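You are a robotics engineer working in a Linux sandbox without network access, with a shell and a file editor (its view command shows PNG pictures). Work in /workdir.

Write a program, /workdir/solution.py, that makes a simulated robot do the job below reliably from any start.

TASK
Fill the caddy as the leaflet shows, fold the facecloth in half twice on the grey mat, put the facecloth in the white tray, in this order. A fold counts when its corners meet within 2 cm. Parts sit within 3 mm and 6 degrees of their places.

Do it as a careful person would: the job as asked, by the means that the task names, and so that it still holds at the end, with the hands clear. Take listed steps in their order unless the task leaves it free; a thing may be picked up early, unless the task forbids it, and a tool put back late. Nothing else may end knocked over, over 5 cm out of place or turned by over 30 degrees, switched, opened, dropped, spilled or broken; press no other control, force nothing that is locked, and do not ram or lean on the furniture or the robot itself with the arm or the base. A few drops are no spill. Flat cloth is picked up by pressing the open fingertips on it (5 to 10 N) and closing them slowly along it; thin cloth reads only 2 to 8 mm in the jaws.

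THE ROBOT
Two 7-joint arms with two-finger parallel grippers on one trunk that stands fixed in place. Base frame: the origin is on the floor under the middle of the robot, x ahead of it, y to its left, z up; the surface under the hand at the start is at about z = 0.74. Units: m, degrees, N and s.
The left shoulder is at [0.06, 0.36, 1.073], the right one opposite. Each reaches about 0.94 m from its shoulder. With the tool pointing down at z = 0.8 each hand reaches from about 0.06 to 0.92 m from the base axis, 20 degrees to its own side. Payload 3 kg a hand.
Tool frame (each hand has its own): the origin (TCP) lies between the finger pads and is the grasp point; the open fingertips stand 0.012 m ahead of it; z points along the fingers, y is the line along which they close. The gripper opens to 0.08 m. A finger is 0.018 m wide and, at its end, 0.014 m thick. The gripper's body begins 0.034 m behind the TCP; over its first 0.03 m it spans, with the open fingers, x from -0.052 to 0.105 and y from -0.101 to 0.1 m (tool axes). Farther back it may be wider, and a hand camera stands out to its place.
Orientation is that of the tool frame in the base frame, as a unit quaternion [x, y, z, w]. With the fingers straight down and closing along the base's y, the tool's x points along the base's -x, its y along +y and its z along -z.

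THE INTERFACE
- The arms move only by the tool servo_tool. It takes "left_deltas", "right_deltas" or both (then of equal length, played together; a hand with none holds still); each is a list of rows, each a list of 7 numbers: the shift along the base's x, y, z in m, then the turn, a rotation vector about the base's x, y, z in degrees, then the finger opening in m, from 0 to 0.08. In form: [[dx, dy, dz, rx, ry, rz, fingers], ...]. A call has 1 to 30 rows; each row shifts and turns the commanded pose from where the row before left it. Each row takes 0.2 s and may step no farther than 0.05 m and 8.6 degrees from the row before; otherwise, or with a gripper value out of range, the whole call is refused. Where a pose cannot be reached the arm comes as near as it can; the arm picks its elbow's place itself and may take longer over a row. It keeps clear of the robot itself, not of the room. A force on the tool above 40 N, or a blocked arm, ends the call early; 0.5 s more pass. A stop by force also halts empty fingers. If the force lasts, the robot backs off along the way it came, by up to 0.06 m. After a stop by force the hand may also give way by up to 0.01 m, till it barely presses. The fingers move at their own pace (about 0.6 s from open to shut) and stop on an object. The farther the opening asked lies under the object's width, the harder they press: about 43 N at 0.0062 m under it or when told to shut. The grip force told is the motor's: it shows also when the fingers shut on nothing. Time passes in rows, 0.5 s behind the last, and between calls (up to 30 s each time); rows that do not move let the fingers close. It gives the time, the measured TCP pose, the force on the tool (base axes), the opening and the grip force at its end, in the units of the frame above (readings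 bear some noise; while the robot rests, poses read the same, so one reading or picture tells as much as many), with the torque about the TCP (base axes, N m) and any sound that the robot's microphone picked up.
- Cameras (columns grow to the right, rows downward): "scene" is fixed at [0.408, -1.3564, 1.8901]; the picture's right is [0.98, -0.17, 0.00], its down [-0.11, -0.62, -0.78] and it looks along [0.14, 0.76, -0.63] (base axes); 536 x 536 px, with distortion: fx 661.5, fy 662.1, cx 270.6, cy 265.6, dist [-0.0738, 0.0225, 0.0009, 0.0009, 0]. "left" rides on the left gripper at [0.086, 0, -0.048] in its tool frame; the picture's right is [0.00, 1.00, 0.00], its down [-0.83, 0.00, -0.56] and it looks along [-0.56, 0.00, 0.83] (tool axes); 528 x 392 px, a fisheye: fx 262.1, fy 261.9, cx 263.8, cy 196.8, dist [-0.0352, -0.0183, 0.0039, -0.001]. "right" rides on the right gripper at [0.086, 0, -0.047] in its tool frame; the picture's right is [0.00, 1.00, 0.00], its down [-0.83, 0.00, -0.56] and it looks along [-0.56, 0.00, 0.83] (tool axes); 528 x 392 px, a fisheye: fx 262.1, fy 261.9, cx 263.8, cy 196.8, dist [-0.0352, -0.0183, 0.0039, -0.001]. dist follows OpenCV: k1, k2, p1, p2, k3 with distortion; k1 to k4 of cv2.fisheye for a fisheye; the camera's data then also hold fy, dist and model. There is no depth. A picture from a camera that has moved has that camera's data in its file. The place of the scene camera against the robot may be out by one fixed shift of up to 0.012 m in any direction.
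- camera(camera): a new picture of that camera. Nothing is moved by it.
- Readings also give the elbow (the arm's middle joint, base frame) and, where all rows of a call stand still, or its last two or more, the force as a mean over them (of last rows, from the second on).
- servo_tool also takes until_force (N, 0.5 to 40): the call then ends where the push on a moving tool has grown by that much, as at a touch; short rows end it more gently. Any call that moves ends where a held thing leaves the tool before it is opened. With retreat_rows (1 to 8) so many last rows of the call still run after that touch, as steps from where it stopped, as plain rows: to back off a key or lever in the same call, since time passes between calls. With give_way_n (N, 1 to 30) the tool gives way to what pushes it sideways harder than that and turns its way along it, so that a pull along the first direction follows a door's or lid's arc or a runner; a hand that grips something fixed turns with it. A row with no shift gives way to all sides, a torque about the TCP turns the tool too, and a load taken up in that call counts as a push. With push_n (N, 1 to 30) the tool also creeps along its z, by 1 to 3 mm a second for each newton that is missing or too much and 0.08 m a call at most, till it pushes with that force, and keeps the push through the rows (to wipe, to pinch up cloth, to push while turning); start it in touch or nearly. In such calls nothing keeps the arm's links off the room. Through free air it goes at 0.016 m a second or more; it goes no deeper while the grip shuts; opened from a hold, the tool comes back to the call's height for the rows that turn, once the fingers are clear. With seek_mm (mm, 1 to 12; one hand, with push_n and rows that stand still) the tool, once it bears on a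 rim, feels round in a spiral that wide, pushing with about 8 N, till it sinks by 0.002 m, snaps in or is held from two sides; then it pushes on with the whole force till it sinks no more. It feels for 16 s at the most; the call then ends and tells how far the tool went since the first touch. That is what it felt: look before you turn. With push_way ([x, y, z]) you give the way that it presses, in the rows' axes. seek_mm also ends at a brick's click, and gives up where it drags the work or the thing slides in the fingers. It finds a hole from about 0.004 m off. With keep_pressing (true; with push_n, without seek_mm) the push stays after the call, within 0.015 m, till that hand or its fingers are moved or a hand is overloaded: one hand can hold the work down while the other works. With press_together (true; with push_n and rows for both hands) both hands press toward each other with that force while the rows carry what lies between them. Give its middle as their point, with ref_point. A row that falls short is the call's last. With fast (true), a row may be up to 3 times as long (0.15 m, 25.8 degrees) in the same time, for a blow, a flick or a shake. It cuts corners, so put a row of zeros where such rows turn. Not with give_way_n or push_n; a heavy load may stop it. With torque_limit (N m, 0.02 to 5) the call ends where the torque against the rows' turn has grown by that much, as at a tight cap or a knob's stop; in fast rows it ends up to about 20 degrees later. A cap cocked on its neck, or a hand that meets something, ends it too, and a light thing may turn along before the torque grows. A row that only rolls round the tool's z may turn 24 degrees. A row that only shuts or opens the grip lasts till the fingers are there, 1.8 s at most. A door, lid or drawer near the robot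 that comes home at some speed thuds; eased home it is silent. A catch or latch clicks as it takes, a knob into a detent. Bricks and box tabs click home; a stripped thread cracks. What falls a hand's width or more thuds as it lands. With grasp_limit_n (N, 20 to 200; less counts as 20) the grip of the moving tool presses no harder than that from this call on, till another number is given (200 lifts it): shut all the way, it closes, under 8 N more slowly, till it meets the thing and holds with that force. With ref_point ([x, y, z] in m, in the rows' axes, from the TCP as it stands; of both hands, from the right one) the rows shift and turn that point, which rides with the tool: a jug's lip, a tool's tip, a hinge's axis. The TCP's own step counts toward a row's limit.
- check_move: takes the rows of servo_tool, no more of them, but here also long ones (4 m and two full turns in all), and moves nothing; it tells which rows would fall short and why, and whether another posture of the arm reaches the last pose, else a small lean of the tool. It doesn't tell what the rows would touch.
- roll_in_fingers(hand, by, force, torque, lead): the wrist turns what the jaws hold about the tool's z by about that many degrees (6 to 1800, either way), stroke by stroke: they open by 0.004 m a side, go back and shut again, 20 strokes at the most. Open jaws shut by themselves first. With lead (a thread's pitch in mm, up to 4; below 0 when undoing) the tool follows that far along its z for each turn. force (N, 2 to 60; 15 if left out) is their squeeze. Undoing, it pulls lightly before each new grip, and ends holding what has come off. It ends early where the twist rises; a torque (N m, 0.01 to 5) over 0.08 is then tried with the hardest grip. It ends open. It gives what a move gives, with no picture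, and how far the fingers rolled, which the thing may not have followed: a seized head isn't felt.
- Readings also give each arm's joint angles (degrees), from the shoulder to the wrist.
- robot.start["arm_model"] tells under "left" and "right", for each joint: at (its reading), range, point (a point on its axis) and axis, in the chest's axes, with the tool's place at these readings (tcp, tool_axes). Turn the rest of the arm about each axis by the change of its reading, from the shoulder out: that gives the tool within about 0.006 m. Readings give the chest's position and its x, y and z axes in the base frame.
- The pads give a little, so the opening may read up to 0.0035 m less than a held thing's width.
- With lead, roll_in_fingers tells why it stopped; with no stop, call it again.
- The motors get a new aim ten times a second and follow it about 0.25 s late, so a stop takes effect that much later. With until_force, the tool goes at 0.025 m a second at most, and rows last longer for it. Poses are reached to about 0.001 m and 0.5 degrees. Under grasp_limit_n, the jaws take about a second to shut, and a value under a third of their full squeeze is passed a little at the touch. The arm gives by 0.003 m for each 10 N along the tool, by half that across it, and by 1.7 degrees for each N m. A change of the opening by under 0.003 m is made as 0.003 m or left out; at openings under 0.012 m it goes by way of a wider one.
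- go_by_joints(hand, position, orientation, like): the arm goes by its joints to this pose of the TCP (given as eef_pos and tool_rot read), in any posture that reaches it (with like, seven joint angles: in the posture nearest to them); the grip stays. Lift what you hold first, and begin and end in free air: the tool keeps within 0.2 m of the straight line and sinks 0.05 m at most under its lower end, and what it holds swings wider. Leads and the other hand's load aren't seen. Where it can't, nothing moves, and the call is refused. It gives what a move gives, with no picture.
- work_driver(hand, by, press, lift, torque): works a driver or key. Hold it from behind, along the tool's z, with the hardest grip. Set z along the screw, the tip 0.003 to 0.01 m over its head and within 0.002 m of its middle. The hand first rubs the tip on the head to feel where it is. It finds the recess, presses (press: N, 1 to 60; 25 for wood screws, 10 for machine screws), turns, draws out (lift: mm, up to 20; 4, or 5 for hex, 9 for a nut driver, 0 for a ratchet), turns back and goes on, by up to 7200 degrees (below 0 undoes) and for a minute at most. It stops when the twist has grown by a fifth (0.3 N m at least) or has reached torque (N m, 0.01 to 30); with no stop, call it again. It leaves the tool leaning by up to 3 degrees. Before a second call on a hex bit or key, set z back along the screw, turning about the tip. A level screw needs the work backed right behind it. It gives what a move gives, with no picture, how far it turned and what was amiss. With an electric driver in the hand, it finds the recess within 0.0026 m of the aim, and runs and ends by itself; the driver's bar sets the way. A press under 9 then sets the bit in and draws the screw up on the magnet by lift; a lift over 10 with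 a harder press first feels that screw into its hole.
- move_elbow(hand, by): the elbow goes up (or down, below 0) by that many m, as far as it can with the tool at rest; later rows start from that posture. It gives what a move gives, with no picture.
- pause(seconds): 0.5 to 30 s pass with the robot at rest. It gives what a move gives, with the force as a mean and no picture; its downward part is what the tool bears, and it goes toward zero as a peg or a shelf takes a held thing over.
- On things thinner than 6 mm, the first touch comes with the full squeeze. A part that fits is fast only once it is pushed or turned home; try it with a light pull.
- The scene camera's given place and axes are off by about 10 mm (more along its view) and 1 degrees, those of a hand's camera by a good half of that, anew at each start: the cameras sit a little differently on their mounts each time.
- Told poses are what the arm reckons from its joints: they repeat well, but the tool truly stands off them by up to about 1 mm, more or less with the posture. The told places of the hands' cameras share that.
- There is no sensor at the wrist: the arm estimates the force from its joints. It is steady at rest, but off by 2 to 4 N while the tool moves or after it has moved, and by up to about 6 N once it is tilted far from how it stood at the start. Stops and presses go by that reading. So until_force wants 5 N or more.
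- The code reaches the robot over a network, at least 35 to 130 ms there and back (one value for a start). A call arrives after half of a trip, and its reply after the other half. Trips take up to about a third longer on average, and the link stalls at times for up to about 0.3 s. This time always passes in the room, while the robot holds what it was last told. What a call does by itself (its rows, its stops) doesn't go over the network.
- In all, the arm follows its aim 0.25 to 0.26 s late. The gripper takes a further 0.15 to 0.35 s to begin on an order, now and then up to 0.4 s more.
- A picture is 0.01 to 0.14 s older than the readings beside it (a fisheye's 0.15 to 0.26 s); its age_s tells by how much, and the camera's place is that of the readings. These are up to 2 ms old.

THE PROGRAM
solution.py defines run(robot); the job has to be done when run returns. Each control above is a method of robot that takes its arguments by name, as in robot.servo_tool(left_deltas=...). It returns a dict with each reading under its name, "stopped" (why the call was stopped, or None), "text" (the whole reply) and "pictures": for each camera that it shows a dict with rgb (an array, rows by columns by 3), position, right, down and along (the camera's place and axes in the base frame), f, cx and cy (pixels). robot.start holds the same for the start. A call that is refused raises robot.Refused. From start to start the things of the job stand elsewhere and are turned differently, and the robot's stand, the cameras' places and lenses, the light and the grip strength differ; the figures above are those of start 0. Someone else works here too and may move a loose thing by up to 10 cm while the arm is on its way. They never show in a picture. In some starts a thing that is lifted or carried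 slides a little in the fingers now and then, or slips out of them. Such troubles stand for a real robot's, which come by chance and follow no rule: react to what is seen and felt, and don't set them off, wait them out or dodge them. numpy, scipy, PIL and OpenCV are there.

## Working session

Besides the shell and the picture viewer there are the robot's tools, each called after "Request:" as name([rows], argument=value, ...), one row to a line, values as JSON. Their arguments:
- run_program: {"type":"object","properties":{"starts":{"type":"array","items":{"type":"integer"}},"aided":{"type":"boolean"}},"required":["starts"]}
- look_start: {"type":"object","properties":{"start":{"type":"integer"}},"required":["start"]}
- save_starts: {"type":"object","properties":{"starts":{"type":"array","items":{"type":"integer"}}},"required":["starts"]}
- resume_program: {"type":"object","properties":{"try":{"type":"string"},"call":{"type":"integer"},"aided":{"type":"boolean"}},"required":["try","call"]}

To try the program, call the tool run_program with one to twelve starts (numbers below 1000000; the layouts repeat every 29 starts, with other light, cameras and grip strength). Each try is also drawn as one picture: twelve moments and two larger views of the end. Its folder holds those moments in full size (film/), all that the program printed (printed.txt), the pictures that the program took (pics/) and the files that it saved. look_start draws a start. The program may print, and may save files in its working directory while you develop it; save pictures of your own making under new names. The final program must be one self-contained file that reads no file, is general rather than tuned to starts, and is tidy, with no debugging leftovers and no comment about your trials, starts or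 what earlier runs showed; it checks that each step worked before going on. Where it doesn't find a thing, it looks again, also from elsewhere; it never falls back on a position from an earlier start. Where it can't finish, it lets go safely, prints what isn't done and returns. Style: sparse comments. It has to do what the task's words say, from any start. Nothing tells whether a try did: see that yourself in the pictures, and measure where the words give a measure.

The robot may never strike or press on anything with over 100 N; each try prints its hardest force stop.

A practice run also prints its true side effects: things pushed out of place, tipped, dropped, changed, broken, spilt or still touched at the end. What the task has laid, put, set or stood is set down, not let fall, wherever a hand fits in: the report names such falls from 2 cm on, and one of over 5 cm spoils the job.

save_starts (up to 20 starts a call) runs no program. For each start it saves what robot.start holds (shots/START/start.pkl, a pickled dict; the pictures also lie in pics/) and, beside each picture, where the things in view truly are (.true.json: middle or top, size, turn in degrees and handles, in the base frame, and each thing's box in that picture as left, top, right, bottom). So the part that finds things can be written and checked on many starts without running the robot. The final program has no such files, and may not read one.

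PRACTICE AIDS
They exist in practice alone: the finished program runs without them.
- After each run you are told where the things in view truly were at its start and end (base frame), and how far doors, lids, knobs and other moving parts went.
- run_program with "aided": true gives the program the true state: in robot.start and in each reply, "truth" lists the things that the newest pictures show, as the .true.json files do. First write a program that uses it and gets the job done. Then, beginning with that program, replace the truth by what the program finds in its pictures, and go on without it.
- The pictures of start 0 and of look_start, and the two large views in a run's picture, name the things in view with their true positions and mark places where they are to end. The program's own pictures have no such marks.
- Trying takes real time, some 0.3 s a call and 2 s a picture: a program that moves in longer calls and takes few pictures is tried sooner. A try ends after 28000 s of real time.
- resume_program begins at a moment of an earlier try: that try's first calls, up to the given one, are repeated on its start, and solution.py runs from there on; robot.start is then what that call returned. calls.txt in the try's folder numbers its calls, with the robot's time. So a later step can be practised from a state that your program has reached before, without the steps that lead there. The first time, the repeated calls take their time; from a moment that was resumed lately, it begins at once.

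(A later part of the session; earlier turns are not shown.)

```bash
cd /workdir && cat src/25_search.py src/30_arms.py src/40_plan.py
```

```text
def probes(thing):
    """Points on a thing's coloured faces and, with a negative weight, just beside it."""
    rows = []
    pieces = [piece for piece in thing.pieces if piece.surface in (*COLOURS, 'light', 'tufts')]
    widths = [np.ptp(piece.rings[1, :, 0]) for piece in pieces]
    count = 16 if thing.radius > 0.1 else 8
    for k, piece in enumerate(pieces):
        low, high = (spaced(ring, count) for ring in piece.rings)
        outward = high * [1, 1, 0] / np.linalg.norm(high[:, :2], axis=1)[:, None]
        if high[0, 2] - low[0, 2] > 0.005:
            rows += [(piece.surface, p * [0.9, 0.9, 1], n, 1) for p, n in zip((low + high) / 2, outward)]
        if max(widths[k + 1:], default=0) < widths[k] / 2:
            inset = min(0.012, np.linalg.norm(high[:, :2], axis=1).min() / 4)
            rows += [(piece.surface, p - n * inset, UP, 1) for p, n in zip(high, outward)]
            if widths[k] > 0.55 * max(widths):
                rows += [(piece.surface, p + n * 0.012, UP, -0.6) for p, n in zip(high, outward)]
    return rows


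def spaced(ring, count):
    ring = np.vstack([ring, ring[:1]])
    along = np.r_[0, np.cumsum(np.linalg.norm(np.diff(ring, axis=0), axis=1))]
    return np.stack([np.interp(np.arange(count) * along[-1] / count, along, c) for c in ring.T], -1)


def likeness(thing, views, places, q):
    """How well the colours seen agree with the thing being at each of the places, in one attitude or one each."""
    sums = {}
    turn = q.as_matrix()
    for surface, point, normal, sign in probes(thing):
        points = places + turn @ point
        total = sums.setdefault(surface, np.full((2, len(places)), [[0.05], [0.5]]))
        for view in views:
            ray = view.p - points
            uv = view.project(points)
            weight = ((ray * (turn @ normal)).sum(1) / np.linalg.norm(ray, axis=1)).clip(0)
            weight *= sample(view.clear, uv, cv2.INTER_NEAREST)
            share = sample(view.share[surface], uv)
            if surface == 'grey':
                share += sample(view.share['cloth'], uv)
            total += [sign * weight * share, weight * (sign > 0)]
    return np.exp(np.mean([np.log((a / b).clip(0) + 0.1) for a, b in sums.values()], 0)) - 0.1


def grid(low, high, step, z=TABLE):
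    x, y = np.meshgrid(np.arange(low[0], high[0], step), np.arange(low[1], high[1], step))
    return np.c_[x.ravel(), y.ravel(), np.full(x.size, z)]


def search(thing, views, places, step, yaws=None):
    """Stand the thing at the best of the places and yaws; gives its likeness there."""
    yaws = np.arange(0, thing.period or 1, 22.5) if yaws is None else np.array(yaws)
    for _ in range(2):
        scores = np.array([likeness(thing, views, places, spin(yaw)) for yaw in yaws])
        k, i = np.unravel_index(scores.argmax(), scores.shape)
        thing.p, thing.q = places[i], spin(yaws[k])
        places = grid(thing.p - 1.5 * step, thing.p + 1.6 * step, step / 3, thing.p[2])
        yaws = yaws[k] + (np.arange(-20, 21, 5) if len(yaws) > 1 else np.zeros(1))
    return scores.max()


def standing(thing, views, places, step, others=(), yaws=None):
    """The best fit of a thing that stands upright at one of the places."""
    fits = [Thing(thing.name)]
    for _ in range(6):
        guess = Thing(thing.name)
        if not len(places) or search(guess, views, places, step, yaws) < 0.25:
            break
        for turn in (0, 22, 45, -22) if thing.name == 'block' else (0,):
            fits.append(Thing(thing.name, guess.p, spin(turn) * guess.q))
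            fit(fits[-1], views, ON_TABLE, (8, 5, 3, 2), others)
        if max(result.support for result in fits) > 0.7:
            break
        places = places[np.linalg.norm(places - guess.p, axis=1) > 0.025]
    return max(fits, key=lambda result: result.support)


def fallen(thing, views, centre, reach, others=(), guesses=()):
    """The best fit of a thing in any attitude near a point."""
    random, count = np.random.default_rng(0), 30000
    middles = at(centre, TABLE + 0.04) + random.uniform(-1, 1, (count, 3)) * [reach, reach, 0.032]
    turns = Rot.from_quat(random.normal(size=(count, 4)))
    for spread in (1, 0.6, 0.35, 0.2, 0.1, 0):
        places = middles - turns.apply(UP) * thing.height / 2
        scores = likeness(thing, views, places, turns) * (gap(middles, others) > 0)
        best = np.argsort(-scores)[:100]
        pick = np.repeat(best, 30)
        middles = middles[pick] + random.normal(size=(len(pick), 3)) * 0.012 * spread
        found = [Thing(thing.name, places[i], turns[i]) for i in best[::12] if scores[i] > 0.25]
        turns = Rot.from_rotvec(random.normal(size=(len(pick), 3)) * 0.45 * spread) * turns[pick]
    fits = [*found, *guesses]
    for guess in fits:
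        for reaches in ((10, 6, 4), (5, 3, 3, 2)):
            fit(guess, views, FREE, reaches, others)
    return max([thing.copy(), *fits], key=lambda result: result.support)


def calibrate(eye, views, target, places, yaws, turns):
    """Find the target, and from its outline in several views the error of the camera's mount."""
    guesses = []
    for along in (0, -0.014, 0.014):
        eye.set([0, 0, along, 0, 0, 0], views)
        guesses.append((search(target, views[:3], places, 0.014, yaws), eye.error, target.copy()))
    _, error, guess = max(guesses, key=lambda result: result[0])
    fits = []
    for turn in turns:
        eye.set(error, views)
        turned = Thing(target.name, guess.p, spin(turn) * guess.q)
        fits.append((fit(turned, views, ON_TABLE, (18, 12, 7, 4, 2, 2), eye=eye), eye.error, turned))
    _, error, best = max(fits, key=lambda result: result[0])
    target.take_pose(best)
    eye.set(error, views)


class Trouble(Exception):
    """A step that didn't work."""


def attitude(yaw=0.0, pitch=0.0):
    """Fingers down and closing along y, then leaning away from the camera's side and turned about the vertical."""
    return Rot.from_euler('ZY', [yaw, -pitch], degrees=True) * Rot.from_quat([0, 1, 0, 0])


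def leaning(q, towards, degrees):
    """The attitude q with the wrist moved over towards a level direction."""
    return Rot.from_rotvec(np.radians(degrees) * np.array([-towards[1], towards[0], 0])) * q


def shoulder(hand):
    return np.array([0.06, 0.36 * SIDE[hand], 1.073])


def spare_reach(hand, p, q):
    fingers = q.apply(UP)
    wrist = p - 0.207 * fingers - shoulder(hand)
    along = (wrist * fingers).sum(-1)
    across = np.sqrt(np.maximum((wrist ** 2).sum(-1) - along ** 2, 0))
    return 0.708 - np.hypot(along, across - 0.088)


def yaw_of(hand, q):
    """The turn of a hand about the vertical, within the range of its wrist."""
    middle = -40 * SIDE[hand]
    return wrap(bearing(q.apply([0, 1, 0])) - 90 - middle) + middle


def turning(hand, start, end, least=1):
    """The number of steps of a turn that stays within the wrist's range, and the attitudes on its way."""
    turn = yaw_of(hand, end) - yaw_of(hand, start)
    lean = (spin(-turn) * end * start.inv()).as_rotvec()
    angle = np.hypot(turn, np.degrees(np.linalg.norm(lean))) + 0.1 * abs(turn) * np.linalg.norm(lean)
    count = max(least, int(np.ceil(angle / 7.5 - 1e-6)))
    return count, [spin(turn * t) * Rot.from_rotvec(lean * t) * start for t in np.linspace(0, 1, count + 1)]


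class Arms:
    """Moves both hands through absolute poses and takes their pictures."""

    def __init__(self, robot):
        self.robot = robot
        self.state = robot.start
        self.aim = {hand: self.pose(hand) for hand in HANDS}
        self.asked = {hand: 0.08 for hand in HANDS}
        self.eyes = {hand: Eye() for hand in HANDS}

    def pose(self, hand):
        return np.array(self.state[hand + '_eef_pos']), Rot.from_quat(self.state[hand + '_tool_rot'])

    def opening(self, hand):
        return self.state[hand + '_opening']

    def look(self, hand):
        picture = self.robot.camera(camera=hand)['pictures'][hand]
        return View(picture, self.eyes[hand], self.pose(hand), self.opening(hand))

    def rows(self, paths, step, rest):
        rows = {hand: [] for hand in paths}
        for leg in zip(*paths.values()):
            starts, count = dict(self.aim), 1
            for hand, (p, q, opening) in zip(paths, leg):
                p0, q0 = starts[hand]
                self.aim[hand] = p, q = p0 if p is None else np.array(p, float), q0 if q is None else q
                count = max(count, int(np.ceil(np.linalg.norm(p - p0) / step - 1e-6)), turning(hand, q0, q)[0])
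                if opening is not None:
                    self.asked[hand] = float(np.clip(opening, 0, 0.08))
            for hand in paths:
                (p0, q0), (p, q) = starts[hand], self.aim[hand]
                way = turning(hand, q0, q, count)[1]
                rows[hand] += [[*((p - p0) / count), *(b * a.inv()).as_rotvec(degrees=True), self.asked[hand]]
                               for a, b in zip(way, way[1:])]
        return {hand: rows[hand] + [[0] * 6 + [self.asked[hand]]] * rest for hand in paths}

    def move(self, paths, step=0.04, rest=0, **options):
        """Follow waypoints (position, attitude, opening; None keeps it). Gives why it ended early, or None."""
        rows, halted = self.rows(paths, step, rest), False
        for i in range(0, len(rows[next(iter(paths))]), 30):
            self.state = self.robot.servo_tool(**{hand + '_deltas': rows[hand][i:i + 30] for hand in paths}, **options)
            halted = 'out of reach' in self.state['text']
            if halted or self.state['stopped']:
                break
        why, pushing = self.state['stopped'], 'push_n' in options
        for hand in paths:
            p, q = self.pose(hand)
            off, turned = np.linalg.norm(p - self.aim[hand][0]), (q * self.aim[hand][1].inv()).magnitude()
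            free = np.linalg.norm(self.state[hand + '_contact_force']) < 5
            if not pushing and (off > (0.008 if halted else 0.02) or turned > 0.07):
                trace('short', hand, (p - self.aim[hand][0]) * 1000, np.degrees(turned), why, self.state[hand + '_joint angles'])
                why = why or 'the arm fell short'
            if why or halted or pushing or (free and off > 0.0015):
                self.aim[hand] = (p, q)
        return why

    def go(self, hand, p=None, q=None, opening=None, **options):
        return self.move({hand: [(p, q, opening)]}, **options)

    def travel(self, paths, **options):
        why = self.move(paths, **options)
        if why:
            raise Trouble(why)

    def is_twisted(self, hand):
        """Whether the shoulder has swung round towards the end of its range."""
        first, second = self.state[hand + '_joint angles'][:2]
        return abs(first) > 100 or second < -30

    def untwist(self, hand, p, q):
        trace('UNTWIST', hand, self.state[hand + '_joint angles'])
        self.state = self.robot.go_by_joints(hand=hand, position=p.tolist(), orientation=q.as_quat().tolist(),
                                             like=[0, 10, 0, 115, 0, 55, 0])
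        self.aim[hand] = self.pose(hand)

    def shift(self, hand, by, **options):
        return self.go(hand, self.aim[hand][0] + by, **options)


# Ways to hold each thing: height of the grip over its foot, width there, turn of the hand against the thing,
# and how far from its middle (m, degrees).
GRIPS = {
    'bottle': [(0.076, 0.018, 0, 0)], 'jar': [(0.042, 0.05, 0, 0)], 'block': [(0.072, 0.025, 0, 0)],
    'tub': [(0.044, 0.037, 0, 0)], 'lid': [(0.029, 0.013, 0, 0)], 'dropper': [(0.055, 0.015, 0, 0)],
    'bowl': [(0.036, 0.056, 0, 0)],
    'brush': [(0.026, 0.066, 90, -0.004), (0.026, 0.021, 0, 0.021), (0.026, 0.021, 0, -0.021)],
}
FALLEN_GRIPS = {
    'bottle': [(0.048, 0.03, 0, 0)], 'jar': [(0.032, 0.05, 0, 0)], 'block': [(0.05, 0.025, 0, 0)],
    'tub': [(0.032, 0.037, 0, 0)], 'lid': [(0.014, 0.052, 0, 0)], 'dropper': [(0.032, 0.025, 0, 0)],
    'bowl': [(0.03, 0.054, 0, 0)], 'brush': [(0.014, 0.07, 90, 0)],
}


def hand_points(opening):
    """Points over the gripper, its camera, its fingers and the wrist, in the tool's frame."""
    half = opening / 2
    parts = [((-0.022, 0.022), (-0.102, 0.102), -0.034), ((-0.033, 0.033), (-0.04, 0.04), -0.055),
             ((-0.053, -0.02), (-0.016, 0.016), -0.038), ((0.072, 0.108), (-0.016, 0.016), -0.042),
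             ((0.02, 0.072), (-0.016, 0.016), -0.05)]
    for side in (1, -1):
        parts += [((-0.011, 0.011), (side * half, side * (half + 0.015)), 0.012),
                  ((-0.011, 0.011), (side * half, side * (half + 0.027)), -0.01)]
    faces = [box_corners(*(np.linspace(a, b, int(abs(b - a) / 0.012) + 2) for a, b in (x, y)), [z]) for x, y, z in parts]
    wrist = [np.c_[heading(np.arange(0, 360, 30)).T * radius, np.full(12, z)]
             for radius, z in ((0.055, -0.09), (0.06, -0.13), (0.09, -0.17), (0.09, -0.22))]
    return np.vstack(faces + wrist)


def gap(points, things):
    """Distance from each point to the nearest of the things, below zero inside one."""
    nearest = np.ones(points.shape[:-1])
    for thing in things:
        local = (points - thing.p) @ thing.q.as_matrix()
        for piece in thing.pieces:
            half = np.ptp(piece.rings[0, :, :2], axis=0) / 2
            if thing.period:
                outside = abs(local[..., :2] - piece.rings[0, :, :2].mean(0)) - half
                level = np.linalg.norm(outside.clip(0), axis=-1) + outside.max(-1).clip(None, 0)
            else:
                level = np.linalg.norm(local[..., :2], axis=-1) - half[0]
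            above = local[..., 2] - piece.rings[1, 0, 2]
            distance = np.hypot(level.clip(0), above.clip(0)) + np.maximum(level, above).clip(None, 0)
            nearest = np.minimum(nearest, distance)
    return nearest


class Pose(NamedTuple):
    merit: float
    p: np.ndarray
    q: Rot
    room: float


def best_pose(hand, thing, grip, pitch, play, things, back):
    """The best way round for the hand to hold a thing where it is, with so much play between the fingers."""
    height, width, turn, offset = grip
    things = [other for other in things if np.linalg.norm(other.p - thing.p) < 0.2 + other.radius]
    yaws = turn + np.arange(0, 360, thing.period or 7.5)
    q = thing.q * Rot.from_euler('z', yaws[:, None], degrees=True) * attitude(0, pitch)
    usable = (abs(q.apply([0, 1, 0])[:, 2]) < 0.35) & (q.apply(UP)[:, 2] < -0.3)
    if not usable.any():
        return Pose(-9, thing.p, q[0], -1)
    yaws, q = yaws[usable], q[usable]
    p = thing.world(height * UP + offset * np.c_[heading(yaws).T, 0 * yaws])
    p[:, 2] = np.maximum(p[:, 2], max(thing.points()[:, 2].min(), TABLE) + 0.0185)
    world = np.einsum('kij,nj->kni', q.as_matrix(), hand_points(min(width + play, 0.08))) + p[:, None]
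    leaflet = (back + 0.7 * (world[..., 2] - TABLE) - world[..., 0]) * 0.8 + 0.01
    room = np.minimum(gap(world, things), np.minimum(leaflet, world[..., 2] - TABLE + 0.002)).min(1)
    camera, seen = p + q.apply([0.086, 0, -0.048]), thing.p + 0.02 * UP
    sight = gap(seen + (camera - seen)[:, None] * np.linspace(0.3, 0.9, 7)[:, None], things).min(1)
    closing = q.apply([0, 1, 0]).T
    yaws = wrap(bearing(closing) - 90 + 40 * SIDE[hand]) - 40 * SIDE[hand]
    wrist = SIDE[hand] * (yaws - bearing(thing.p - shoulder(hand)))
    spare = spare_reach(hand, p, q)
    merit = np.minimum(room, 0.008) * 3 + np.minimum(room, 0.02) + 0.2 * sight.clip(-0.01, 0.01) - 4e-5 * abs(wrist)
    merit += 20 * np.minimum(spare - 0.002, 0) + np.minimum(spare - 0.01, 0) - (wrist > 110) - (wrist < -195)
    merit -= 0.5 * closing[2] ** 2
    best = merit.argmax()
    return Pose(merit[best], p[best], q[best], room[best])


def plan_transfer(hand, thing, goals, things, back):
    """Choose the grip and the hand's poses for taking a thing and standing it at one of the goals."""
    pitches = (0, 5, -5, 10, -10, 15, -15, 20) if thing.tilt < 3 else range(-140, 141, 10)
    plans = []
    for grip in GRIPS[thing.name] + FALLEN_GRIPS[thing.name] * int(thing.tilt > 20):
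        for pitch in pitches:
            take = best_pose(hand, thing, grip, pitch, 0.024, things, back)
            for goal in goals if take.room > -0.01 or not plans else ():
                put = best_pose(hand, goal, grip, pitch, 0.012, things, back)
                plans.append((take.merit + put.merit - 4e-4 * abs(pitch) - 0.2 * abs(grip[3]), grip, take, put, goal))
    return max(plans, key=lambda plan: plan[0])[1:]


def seat_of(name, caddy):
    """The thing as it stands once it is in its place."""
    u, v, _, depth = POCKETS['jar' if name == 'lid' else name]
    foot = caddy.world(np.array([u, v, 24 - depth]) / 1000)
    return Thing(name, foot + 0.043 * UP, caddy.q, 0.0069) if name == 'lid' else Thing(name, foot, caddy.q, depth / 1000)
```

```bash
cd /workdir && cat src/45_bench.py src/50_caddy.py src/55_outline.py
```

```text
CRUISE = 0.885
PLY = 0.005


class Bench:
    """What stands on the table, and how it is found."""

    def __init__(self, arms):
        self.arms = arms
        self.things = {name: Thing(name) for name in SHAPES}
        self.caddy, self.mat, self.tray = (self.things[name] for name in ('caddy', 'mat', 'tray'))
        self.found, self.seated = set(), []

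    def others(self, *names):
        return [self.things[name] for name in self.things if name in self.found - {'mat', *names}]

    def back_edge(self):
        """How far ahead the table is known to be free of the leaflet."""
        return max(self.caddy.points()[:, 0].max(), self.mat.p[0] + 0.17) + 0.015

    def park(self, hand):
        arms = self.arms
        p, aside = arms.aim[hand][0], np.array([0.63, 0.5 * SIDE[hand], 1.0])
        if np.linalg.norm(p - aside) > 0.01:
            arms.move({hand: [(at(p, max(p[2], 0.93)), None, None), (aside, attitude(), 0.08)]})
        if arms.is_twisted(hand):
            arms.untwist(hand, aside, attitude())

    def view_from(self, hand, p, yaw=0, opening=0.08):
        """A picture from a pose, or from as near to it as the arm reaches."""
        p, q, now = np.array(p, float), attitude(yaw), self.arms.aim[hand][0]
        p[0] = min(p[0], self.back_edge() - 0.04) if 'caddy' in self.found else p[0]
        p -= unit(at(p - shoulder(hand), 0)) * max(0, 0.005 - spare_reach(hand, p, q))
        self.arms.move({hand: [(at(now, max(now[2], CRUISE)), None, None), (at(p, max(p[2], CRUISE)), q, opening),
                               (p, None, None)]}, rest=1)
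        return self.arms.look(hand)

    def views_round(self, hand, centre, height, opening=0.08):
        return [self.view_from(hand, at(centre[:2] - heading(yaw) * 0.3 * (height - 0.8), height), yaw, opening)
                for yaw in (60, 0, -60)]

    def locate(self, thing, views, centre, reach, least=0.55):
        """Look for a thing that stands near a point; gives whether it was found."""
        others, step = self.others(thing.name), 0.006 if thing.radius < 0.1 else 0.012
        places = grid(np.subtract(centre[:2], reach), np.add(centre[:2], reach), step)
        places[:, 2] = TABLE + PLY * (thing.radius < 0.1) * self.over_cloth(places)
        places = places[(gap(places + 0.004 * UP, others) > 0.006) & (places[:, 0] > self.mat.p[0] - 0.185)]
        result = standing(thing, views, places, step, others)
        if result.support > least:
            thing.take_pose(result)
            self.found.add(thing.name)
        return result.support > least

    def over_cloth(self, places):
        return (abs(places - self.mat.p)[..., :2] < 0.135).all(-1)

    def survey(self):
        """Find everything, from other places too if the first pictures lack the mat, the tray or the caddy."""
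        for look, wanted in ((self.survey_right, {'mat', 'tray'}), (self.survey_left, {'caddy'})):
            for offset in np.array([(0, 0, 0), (0.03, -0.08, 0.03), (-0.03, 0.08, -0.03)]):
                if not wanted <= self.found:
                    look(offset)
            if not wanted <= self.found:
                raise Trouble(f'the {min(wanted - self.found)} was not found')
            self.park('right')

    def survey_right(self, offset):
        views = [self.view_from('right', p + offset, yaw) for p, yaw in
                 (((0.6, -0.22, 1.02), 0), ((0.68, -0.33, 0.98), 65), ((0.62, -0.02, 1.0), -55))]
        places = grid((0.6, -0.32), (0.86, 0.2), 0.014)
        search(self.mat, views, places, 0.014, [0])
        views += [self.view_from('right', at(self.mat.p + by, 0.91), yaw) for by, yaw in
                  (((-0.06, -0.1, 0), -25), ((-0.03, -0.16, 0), 60))]
        calibrate(self.arms.eyes['right'], views, self.mat, places, [0], [0])
        if self.mat.support > 0.3:
            self.found.add('mat')
            self.locate(self.tray, views, self.mat.p + (0.08, -0.4, 0), 0.18, 0.4)
            self.locate(self.things['lid'], views, (0.7, -0.33), (0.22, 0.38))

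    def survey_left(self, offset):
        views = [self.view_from('left', p + offset, yaw) for p, yaw in
                 (((0.68, 0.5, 1.0), -65), ((0.58, 0.34, 1.02), 0), ((0.68, 0.24, 1.0), 65))]
        places = grid((0.58, 0.0), (0.95, 0.62), 0.014)
        search(self.caddy, views, places, 0.014)
        views += [self.view_from('left', at(self.caddy.p + (-0.03, -0.01 * side, 0), 0.89), 65 * side)
                  for side in (1, 0, -1)]
        calibrate(self.arms.eyes['left'], views, self.caddy, places, None, [0, 180])
        if self.caddy.support > 0.6:
            self.found.add('caddy')
            for name in ('bottle', 'block', 'bowl', 'dropper', 'brush', 'tub', 'jar'):
                self.locate(self.things[name], views[:3], (0.7, 0.35), (0.2, 0.4))

    def track_caddy(self, views):
        """Fit the caddy where it was, or else search round there; what is in it goes along."""
        caddy, others = self.caddy.copy(), self.others('caddy')
        if fit(caddy, views, ON_TABLE, (6, 3, 2), others) < 0.5:
            places = grid(self.caddy.p - 0.13, self.caddy.p + 0.13, 0.012)
            yaws = self.caddy.yaw + np.arange(-45, 46, 15)
            caddy = standing(caddy, views, places, 0.012, self.others('caddy', *self.seated), yaws)
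        if caddy.support < 0.5:
            return False
        self.caddy.take_pose(caddy)
        for name in self.seated:
            self.things[name].take_pose(seat_of(name, caddy))
        return True

    def track_tray(self, views):
        """Fit the tray where it was, or else search round there, leaving aside what the cloth hides."""
        for view in views:
            view.known_clear = view.clear * (cv2.dilate(view.share['cloth'], np.ones((7, 7))) < 0.5)
        tray = self.tray.copy()
        if fit(tray, views, ON_TABLE, (8, 5, 3, 2)) > 0.5:
            self.tray.take_pose(tray)
        else:
            self.locate(self.tray, views, self.tray.p, 0.13, 0.4)

    def is_there(self, thing, view):
        """Fit a standing thing near where it is thought to be; gives whether it is there."""
        fits = [thing.copy(), thing.copy()]
        for guess, reaches in zip(fits, ((3, 3, 2), (10, 5, 3, 2))):
            fit(guess, [view], ON_TABLE, reaches, self.others(thing.name))
        guess = max(fits, key=lambda result: result.support)
        trace('there', thing.name, fits[0].support, fits[1].support, (guess.p - thing.p) * 1000)
        if guess.support < 0.45 or likeness(guess, [view], guess.p[None], guess.q)[0] < 0.2:
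            return False
        thing.take_pose(guess)
        return True

    def is_seated(self, thing, views):
        """Whether the pictures show a thing upright and all the way down in its place in the caddy."""
        seat, others = seat_of(thing.name, self.caddy), self.others(thing.name)
        fits = [Thing(thing.name, seat.p + rise * UP, seat.q, seat.sunk - rise) for rise in (0, seat.sunk)]
        for guess in fits:
            fit(guess, views, (0.002, 0.002, 0.003, 4, 6, 3), (4, 3, 2), others, axes=seat.q)
        seen = max(fits, key=lambda guess: guess.support + 0.05 * (guess is fits[0]))
        off = np.linalg.norm(seen.middle - seat.middle)
        trace('seen', thing.name, seen.support, fits[1].support, off * 1000, seen.tilt)
        if seen.support < 0.55 or off > 0.004 or seen.tilt > (10 if thing.name == 'brush' else 4.5):
            return False
        thing.take_pose(seat)
        self.found.add(thing.name)
        return True

    def neighbours_moved(self, view, target):
        """Find anew the loose things near the target that are plainly no longer where they were."""
        moved = False
        for thing in self.others(target.name, 'caddy', 'tray', *self.seated):
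            was = thing.p
            if np.linalg.norm(was - target.p) < 0.2 and thing.tilt < 1 and view.shows(thing, self.others(thing.name)):
                if likeness(thing, [view], was[None], thing.q)[0] < 0.1 and self.locate(thing, [view], was, 0.12, 0.7):
                    trace('neighbour', thing.name, (thing.p - was) * 1000)
                    moved |= np.linalg.norm(thing.p - was) > 0.008
        return moved

    def find(self, hand, thing):
        """Look from several sides for a thing, however it stands or lies, first near where it last was."""
        self.found.discard(thing.name)
        known = thing.p[0] > 0.3
        centre = thing.middle if known else np.array([0.66, 0.33 * SIDE[hand], TABLE])
        for reach, height in ((0.13, 0.9), (0.3, 1.0)) if known else ((0.35, 1.0),):
            views = self.views_round(hand, centre, height)
            if hand == 'left' and self.track_caddy(views) and thing.sunk and self.is_seated(thing, views):
                return
            if self.locate(thing, views, centre, reach, 0.75):
                return
            others = self.others(thing.name)
            on_table, seat = Thing(thing.name), seat_of(thing.name, self.caddy)
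            self.locate(on_table, views, centre, reach)
            self.found.discard(thing.name)
            on_caddy = standing(thing, views, self.caddy.world(grid((-0.115, -0.065), (0.12, 0.07), 0.006, 0.024)),
                                0.006, others)
            guesses = [Thing(thing.name, seat.p + share * seat.sunk * UP, seat.q) for share in (0.5, 1)]
            anyhow = fallen(thing, views, centre, reach, others, guesses)
            thing.take_pose(max(on_table, on_caddy, anyhow, key=lambda found: found.support - 0.06 * (found is anyhow)))
            trace('find', thing.name, on_table.support, on_caddy.support, anyhow.support, anyhow.middle * 1000, anyhow.tilt)
            if thing.support > 0.55:
                if thing.name == 'block' and thing.tilt > 90:
                    thing.place(thing.middle, thing.q * Rot.from_euler('x', np.pi))
                self.found.add(thing.name)
                return
        thing.take_pose(Thing(thing.name, centre))
        raise Trouble(f'the {thing.name} was not found')


ORDER = ('bottle', 'jar', 'tub', 'block', 'lid', 'brush', 'dropper', 'bowl')
# Where round the aim a part is tried, should it meet the rim of its pocket.
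PROBES = [np.zeros(2), *0.001 * heading([60, 180, 300]).T, *0.0015 * heading([0, 90, 180, 270]).T]


class Grasp:
    """A thing in the fingers of a hand."""

    def __init__(self, bench, hand, thing, grip, planned):
        self.bench, self.arms, self.hand, self.thing, self.width = bench, bench.arms, hand, thing, grip[1]
        self.arms.go(hand, opening=0, rest=4, grasp_limit_n=20 if thing.name == 'block' else 40)
        self.arms.go(hand, rest=3)
        self.opening = self.arms.opening(hand)
        p, q = self.arms.pose(hand)
        closing = q.apply([0, 1, 0])
        thing.p = thing.p + closing * ((p - planned) @ closing)
        self.note()

    def note(self):
        p, q = self.arms.pose(self.hand)
        self.offset, self.turn = q.inv().apply(self.thing.p - p), q.inv() * self.thing.q

    def holds(self):
        opening = self.arms.opening(self.hand)
        return max(self.width - 0.012, self.opening - 0.004, 0.006) < opening < self.width + 0.005

    def move(self, waypoints, **options):
        """Move the hand; raises if the thing is lost. Gives why the move ended early, or None."""
        why = self.arms.move({self.hand: waypoints}, **options)
        p, q = self.arms.pose(self.hand)
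        self.thing.p, self.thing.q = p + q.apply(self.offset), q * self.turn
        if not self.holds():
            raise Trouble(f'the {self.thing.name} slipped out')
        return why

    def measure(self, view):
        """See how far to one side of the pads the thing sits."""
        guess, axes = self.thing.copy(), spin(yaw_of(self.hand, view.tool[1]))
        fit(guess, [view], (0.001, 0, 0, 0, 0, 0), (3, 2), self.bench.others(guess.name), axes=axes)
        trace('measure', guess.name, guess.support, (guess.p - self.thing.p) * 1000)
        if guess.support > 0.6:
            self.thing.take_pose(guess)
            self.note()

    def clear_height(self, p, q):
        """The lowest height at which the hand and its load pass over everything on the way to a pose."""
        (p0, q0), others = self.arms.aim[self.hand], self.bench.others(self.thing.name)
        load = np.vstack([hand_points(self.width), self.turn.apply(self.thing.corners[::3]) + self.offset])
        count, way = turning(self.hand, q0, q, 16)
        swept = np.vstack([turn.apply(load) + at(p0 + (p - p0) * k / count, 0) for k, turn in enumerate(way)])
        height = max(p0[2] + 0.015, p[2], TABLE + 0.025 - swept[:, 2].min())
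        while gap(swept + height * UP, others).min() < 0.02 and height < 0.96:
            height += 0.01
        return height

    def carry(self, foot, q):
        """Bring the thing's foot to a point, with the hand at an attitude."""
        p, now = foot - q.apply(self.offset), self.arms.aim[self.hand][0]
        height = self.clear_height(p, q)
        trace('carry', self.thing.name, (height - p[2] + foot[2]) * 1000)
        why = self.move([(at(now, height), None, None), (at(p, height), q, None)], step=0.025)
        why = why or self.move([(p, None, None)], step=0.015, rest=2)
        if why:
            raise Trouble(why)

    def line_up(self, foot, yaw):
        thing, (aim, q), p = self.thing, self.arms.aim[self.hand], self.arms.pose(self.hand)[0]
        turn = spin(wrap(yaw - thing.yaw, thing.period) if thing.period else 0)
        self.move([(foot + turn.apply(p - thing.p) + 0.7 * (aim - p), turn * q, None)], step=0.005, rest=1)

    def lower(self, by):
        """Go down till the thing bears on something; gives whether it does."""
        down = self.arms.aim[self.hand][0] - by * UP
        return bool(self.move([(down, None, None)], step=0.002, rest=1, until_force=7))

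    def let_go(self):
        self.arms.go(self.hand, opening=self.width + 0.009, rest=4)
        self.arms.shift(self.hand, 0.055 * UP, step=0.012, rest=1)

    def set_down(self, goal, q):
        self.carry(goal.p + 0.02 * UP, q)
        self.lower(0.035)
        self.let_go()
        self.thing.p, self.thing.q = at(self.thing.p, goal.p[2]), spin(self.thing.yaw)


class Filler:
    """Puts the parts into the caddy."""

    def __init__(self, bench):
        self.bench, self.arms, self.grasp = bench, bench.arms, None

    def approach(self, hand, pose, grip, height):
        now = self.arms.aim[hand][0]
        self.arms.travel({hand: [(at(now, max(now[2], CRUISE)), None, None),
                                 (at(pose.p, CRUISE), pose.q, grip[1] + 0.024)]})
        self.arms.travel({hand: [(at(pose.p, height), None, None)]}, step=0.02, rest=2)

    def close(self, hand, thing, grip, p):
        self.grasp = Grasp(self.bench, hand, thing, grip, p)
        if not self.grasp.holds():
            raise Trouble(f'the {thing.name} was missed')

    def take(self, hand, thing, goal):
        """Grip a standing thing; gives the hand's attitude for standing it at the goal."""
        arms, bench = self.arms, self.bench
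        grip, pose, put, _ = plan_transfer(hand, thing, [goal], bench.others(thing.name), bench.back_edge())
        trace('plan', thing.name, grip, pose.room, put.room)
        planned, hover = thing.copy(), thing.p[2] + thing.height + 0.028
        self.approach(hand, pose, grip, hover)
        view = arms.look(hand)
        if not bench.is_there(thing, view) or np.linalg.norm(thing.p - planned.p) > 0.012:
            raise Trouble(f'the {thing.name} has moved')
        if bench.neighbours_moved(view, thing):
            return self.take(hand, thing, goal)
        turn = spin(wrap(thing.yaw - planned.yaw, thing.period) if thing.period else 0)
        p = thing.p + turn.apply(pose.p - planned.p)
        arms.travel({hand: [(at(p, hover), turn * pose.q, None)]})
        arms.travel({hand: [(p, None, None)]}, step=0.005, rest=1, until_force=9)
        self.close(hand, thing, grip, p)
        return put.q

    def free_spots(self, hand, thing, tilt=0):
        """The thing as it would rest, at a tilt, at the roomiest places on the table."""
        bench = self.bench
        places = grid((bench.mat.p[0] - 0.13, -0.55), (0.8, 0.62), 0.04)
        places[:, 2] += PLY * bench.over_cloth(places)
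        room = gap(places + 0.01 * UP, bench.others(thing.name)).clip(None, 0.14)
        on_hem = ~bench.over_cloth(places) & (abs(places - bench.mat.p)[:, :2] < 0.22).all(1)
        merit = room - 0.1 * np.linalg.norm(places - thing.p, axis=1) - on_hem - (places[:, 1] * SIDE[hand] < -0.05)
        merit -= 0.06 * bench.over_cloth(places)
        lean = Rot.from_euler('x', tilt, degrees=True)
        rise = -lean.apply(thing.corners)[:, 2].min() if tilt else 0
        return [Thing(thing.name, p + rise * UP, spin(yaw) * lean) for p in places[np.argsort(-merit)[:9:3]]
                for yaw in (range(0, 360, 60) if tilt else (0, 45) if thing.period else (0,))]

    def stand_up(self, hand, thing):
        """Pick up a thing that leans, lies or rests on another; stand it on the table or, failing that, lay it there."""
        bench = self.bench
        for tilt in (0, 55 if thing.name == 'lid' else 90):
            grip, pose, put, goal = plan_transfer(hand, thing, self.free_spots(hand, thing, tilt),
                                                  bench.others(thing.name), bench.back_edge())
            trace('stand_up', thing.name, thing.middle * 1000, thing.tilt, tilt, grip, pose.room, put.room, pose.merit, put.merit, goal.p * 1000, pose.q.apply(UP), put.q.apply(UP))
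            if min(pose.room, put.room) > -0.003 and min(pose.merit, put.merit) > -0.2:
                break
        else:
            raise Trouble(f'there is no room to take the {thing.name}')
        self.approach(hand, pose, grip, pose.p[2] + 0.04)
        self.arms.go(hand, pose.p, step=0.004, rest=1, until_force=7)
        self.close(hand, thing, grip, pose.p)
        self.grasp.set_down(goal, put.q)
        bench.found.discard(thing.name)

    def seat(self, thing, q):
        """Bring the held thing into its place in the caddy and let go."""
        bench, grasp = self.bench, self.grasp
        aimed = seat_of(thing.name, bench.caddy)
        depth = aimed.sunk
        grasp.carry(aimed.p + (depth + 0.018) * UP, q)
        view = self.arms.look('left')
        grasp.measure(view)
        if not bench.track_caddy([view]) or np.linalg.norm(seat_of(thing.name, bench.caddy).p - aimed.p) > 0.008:
            raise Trouble('the caddy has moved')
        goal = seat_of(thing.name, bench.caddy)
        for attempt, offset in enumerate(PROBES):
            grasp.line_up(goal.p + (*offset, depth + (0.004 if attempt else 0.012)), goal.yaw)
            grasp.lower(thing.p[2] - goal.p[2] + 0.003)
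            trace('down', thing.name, attempt, (thing.p - goal.p) * 1000, wrap(thing.yaw - goal.yaw, 90))
            if 0.002 < thing.p[2] - goal.p[2] < depth + 0.002 and grasp.width > 0.02 and attempt % 4 == 0:
                grasp.move([(None, None, None)], rest=1, push_n=8, seek_mm=4, push_way=[0, 0, -1])
                trace('seek', thing.name, (thing.p - goal.p) * 1000)
            rise = thing.p[2] - goal.p[2]
            if rise < 0.002:
                if thing.name == 'jar':
                    self.draw_near()
                grasp.let_go()
                return
            if rise > depth + 0.003 or (attempt and rise < depth - 0.003):
                break
            grasp.move([(self.arms.aim['left'][0] + (depth + 0.004 - rise) * UP, None, None)], step=0.004)
        raise Trouble(f'the {thing.name} does not go into its place')

    def draw_near(self):
        """Slide the caddy closer by the seated jar, if the brush's pocket is out of an upright hand's reach."""
        bench = self.bench
        short = -spare_reach('left', seat_of('brush', bench.caddy).p + 0.026 * UP, attitude())
        if short > 0.005:
            room = gap(np.vstack([thing.points() for thing in bench.others('caddy', 'jar', *bench.seated)]),
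                       [bench.caddy]).min()
            by = np.array([-min(short + 0.012, room - 0.004, 0.04), 0, 0]).clip(None, 0)
            trace('pull', short, room, by * 1000)
            self.grasp.move([(self.arms.aim['left'][0] + by, None, None)], step=0.004, rest=1)
            bench.caddy.p = bench.caddy.p + by

    def recover(self, hand, thing):
        """After trouble: stand a held thing on the table, get clear, and take nothing about it for granted."""
        grasp, bench = self.grasp, self.bench
        if grasp and grasp.holds():
            try:
                grasp.move([(self.arms.aim[hand][0] + 0.03 * UP, None, None)], step=0.01, rest=1)
                if hand == 'left':
                    bench.track_caddy([self.arms.look(hand)])
                upright = Rot.from_rotvec(np.cross(thing.q.apply(UP), UP)) * self.arms.aim[hand][1]
                grasp.set_down(self.free_spots(hand, thing)[0], upright)
            except Trouble:
                self.arms.go(hand, at(self.arms.aim[hand][0], TABLE + 0.02), step=0.004, until_force=7)
        if self.arms.asked[hand] == 0:
            self.arms.go(hand, opening=grasp.width + 0.009, rest=4)
        bench.found.discard(thing.name)

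    def work(self, hand, thing, done, step):
        """Repeat a step on a thing until it is done, finding the thing and standing it up as needed."""
        for _ in range(24):
            known = thing.name in self.bench.found
            if known and done(thing):
                return
            self.grasp = None
            if self.arms.is_twisted(hand):
                self.bench.park(hand)
            try:
                if not known:
                    self.bench.find(hand, thing)
                elif thing.tilt > 1 or thing.p[2] > TABLE + PLY + 0.001:
                    self.stand_up(hand, thing)
                else:
                    step(thing)
            except Trouble as trouble:
                trace('TROUBLE', trouble)
                self.recover(hand, thing)
        raise Trouble(f'the {thing.name} could not be put in its place')

    def put_in(self, thing):
        bench = self.bench
        self.seat(thing, self.take('left', thing, seat_of(thing.name, bench.caddy)))
        views = [self.arms.look('left')]
        thing.take_pose(seat_of(thing.name, bench.caddy))
        if not (bench.track_caddy(views) and bench.is_seated(thing, views)):
            raise Trouble(f'the {thing.name} is not seen in its place')

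    def pass_on(self, thing):
        """Set a thing down on the cloth, where both hands reach."""
        x, y, _ = self.bench.mat.p
        goal = Thing(thing.name, (x - 0.05, np.clip(0, y - 0.06, y + 0.07), TABLE + PLY))
        q = self.take('right', thing, goal)
        self.grasp.set_down(goal, q)

    def fill(self):
        bench = self.bench
        for name in ORDER:
            thing = bench.things[name]
            if name == 'lid':
                bench.park('left')
                self.work('right', thing, lambda lid: spare_reach('left', lid.p + 0.03 * UP, attitude()) > 0,
                          self.pass_on)
                bench.park('right')
            self.work('left', thing, lambda part: part.sunk > 0, self.put_in)
            bench.seated.append(name)


class Patch:
    """The outline of the cloth from above: its corners near left, near right, far right and far left."""

    def __init__(self, corners):
        self.corners = np.array(corners, float)
        near_left, near_right, far_right, far_left = self.corners
        self.middle = self.corners.mean(0)
        self.ends = {'left': (near_left + far_left) / 2, 'right': (near_right + far_right) / 2}
        ahead, across = (far_left + far_right - near_left - near_right) / 2, self.ends['left'] - self.ends['right']
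        self.size = np.linalg.norm([ahead, across], axis=1)
        self.yaw = bearing(ahead + across[::-1] * [1, -1])
        self.ahead, self.left = heading(self.yaw), heading(self.yaw + 90)
        self.sides = np.linalg.norm(self.corners - np.roll(self.corners, 1, axis=0), axis=1)


def cloth_seen(view, points, z):
    """For points on a level: how surely a view shows cloth there, and whether it shows them at all."""
    uv = view.project(np.concatenate([points, np.full(points.shape[:-1] + (1,), z)], -1))
    return sample(view.share['cloth'] + view.share['violet'], uv), sample(view.clear, uv, cv2.INTER_NEAREST) > 0


def rough_patch(views, centre, z):
    """The box round the largest stretch of cloth near a point, or None."""
    steps = np.arange(-0.32, 0.32, 0.004)
    points = np.stack(np.meshgrid(steps, steps), -1) + centre[:2]
    shares, seen = np.array([cloth_seen(view, points, z) for view in views]).swapaxes(0, 1)
    mask = ((shares * seen).sum(0) > 0.5 * seen.sum(0)).astype(np.uint8)
    count, labels, stats, _ = cv2.connectedComponentsWithStats(cv2.morphologyEx(mask, cv2.MORPH_OPEN, np.ones((5, 5))))
    if count < 2 or stats[1:, -1].max() < 500:
        return None
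    middle, size, turn = cv2.minAreaRect(points[labels == 1 + stats[1:, -1].argmax()].astype(np.float32))
    corners = cv2.boxPoints((middle, size, turn))
    return Patch(corners[np.argsort((bearing((corners - middle).T) - 90) % 360)])


def corner_seen(view, guess, outward, z):
    """The tip of the cloth's outline near a point, or None if the view doesn't show one there."""
    steps = np.arange(-0.022, 0.022, 0.0005)
    for _ in range(3):
        points = np.stack(np.meshgrid(steps, steps), -1) + guess
        share, seen = cloth_seen(view, points, z)
        cloth = points[cv2.morphologyEx((share > 0.5).astype(np.uint8), cv2.MORPH_OPEN, np.ones((3, 3))) > 0]
        if len(cloth) < 250:
            guess = guess - 0.015 * outward
            continue
        guess, before = cloth[np.argsort(cloth @ outward)[-200:]].mean(0) + 0.0035 * outward, guess
        if np.linalg.norm(guess - before) < 0.008:
            return guess if seen.mean() > 0.95 else None
    return None


def traced_patch(patch, views, heights):
    """The outline with each corner where the nearest of the views shows it, and how many corners were seen."""
    corners, count = patch.corners.copy(), 0
    for k, (guess, z) in enumerate(zip(patch.corners, heights)):
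        for view in sorted(views, key=lambda view: np.linalg.norm(view.tool[0][:2] - guess)):
            tip = corner_seen(view, guess, heading(patch.yaw + 135 + 90 * k), z)
            if tip is not None:
                corners[k], count = tip, count + 1
                break
    return Patch(corners), count
```

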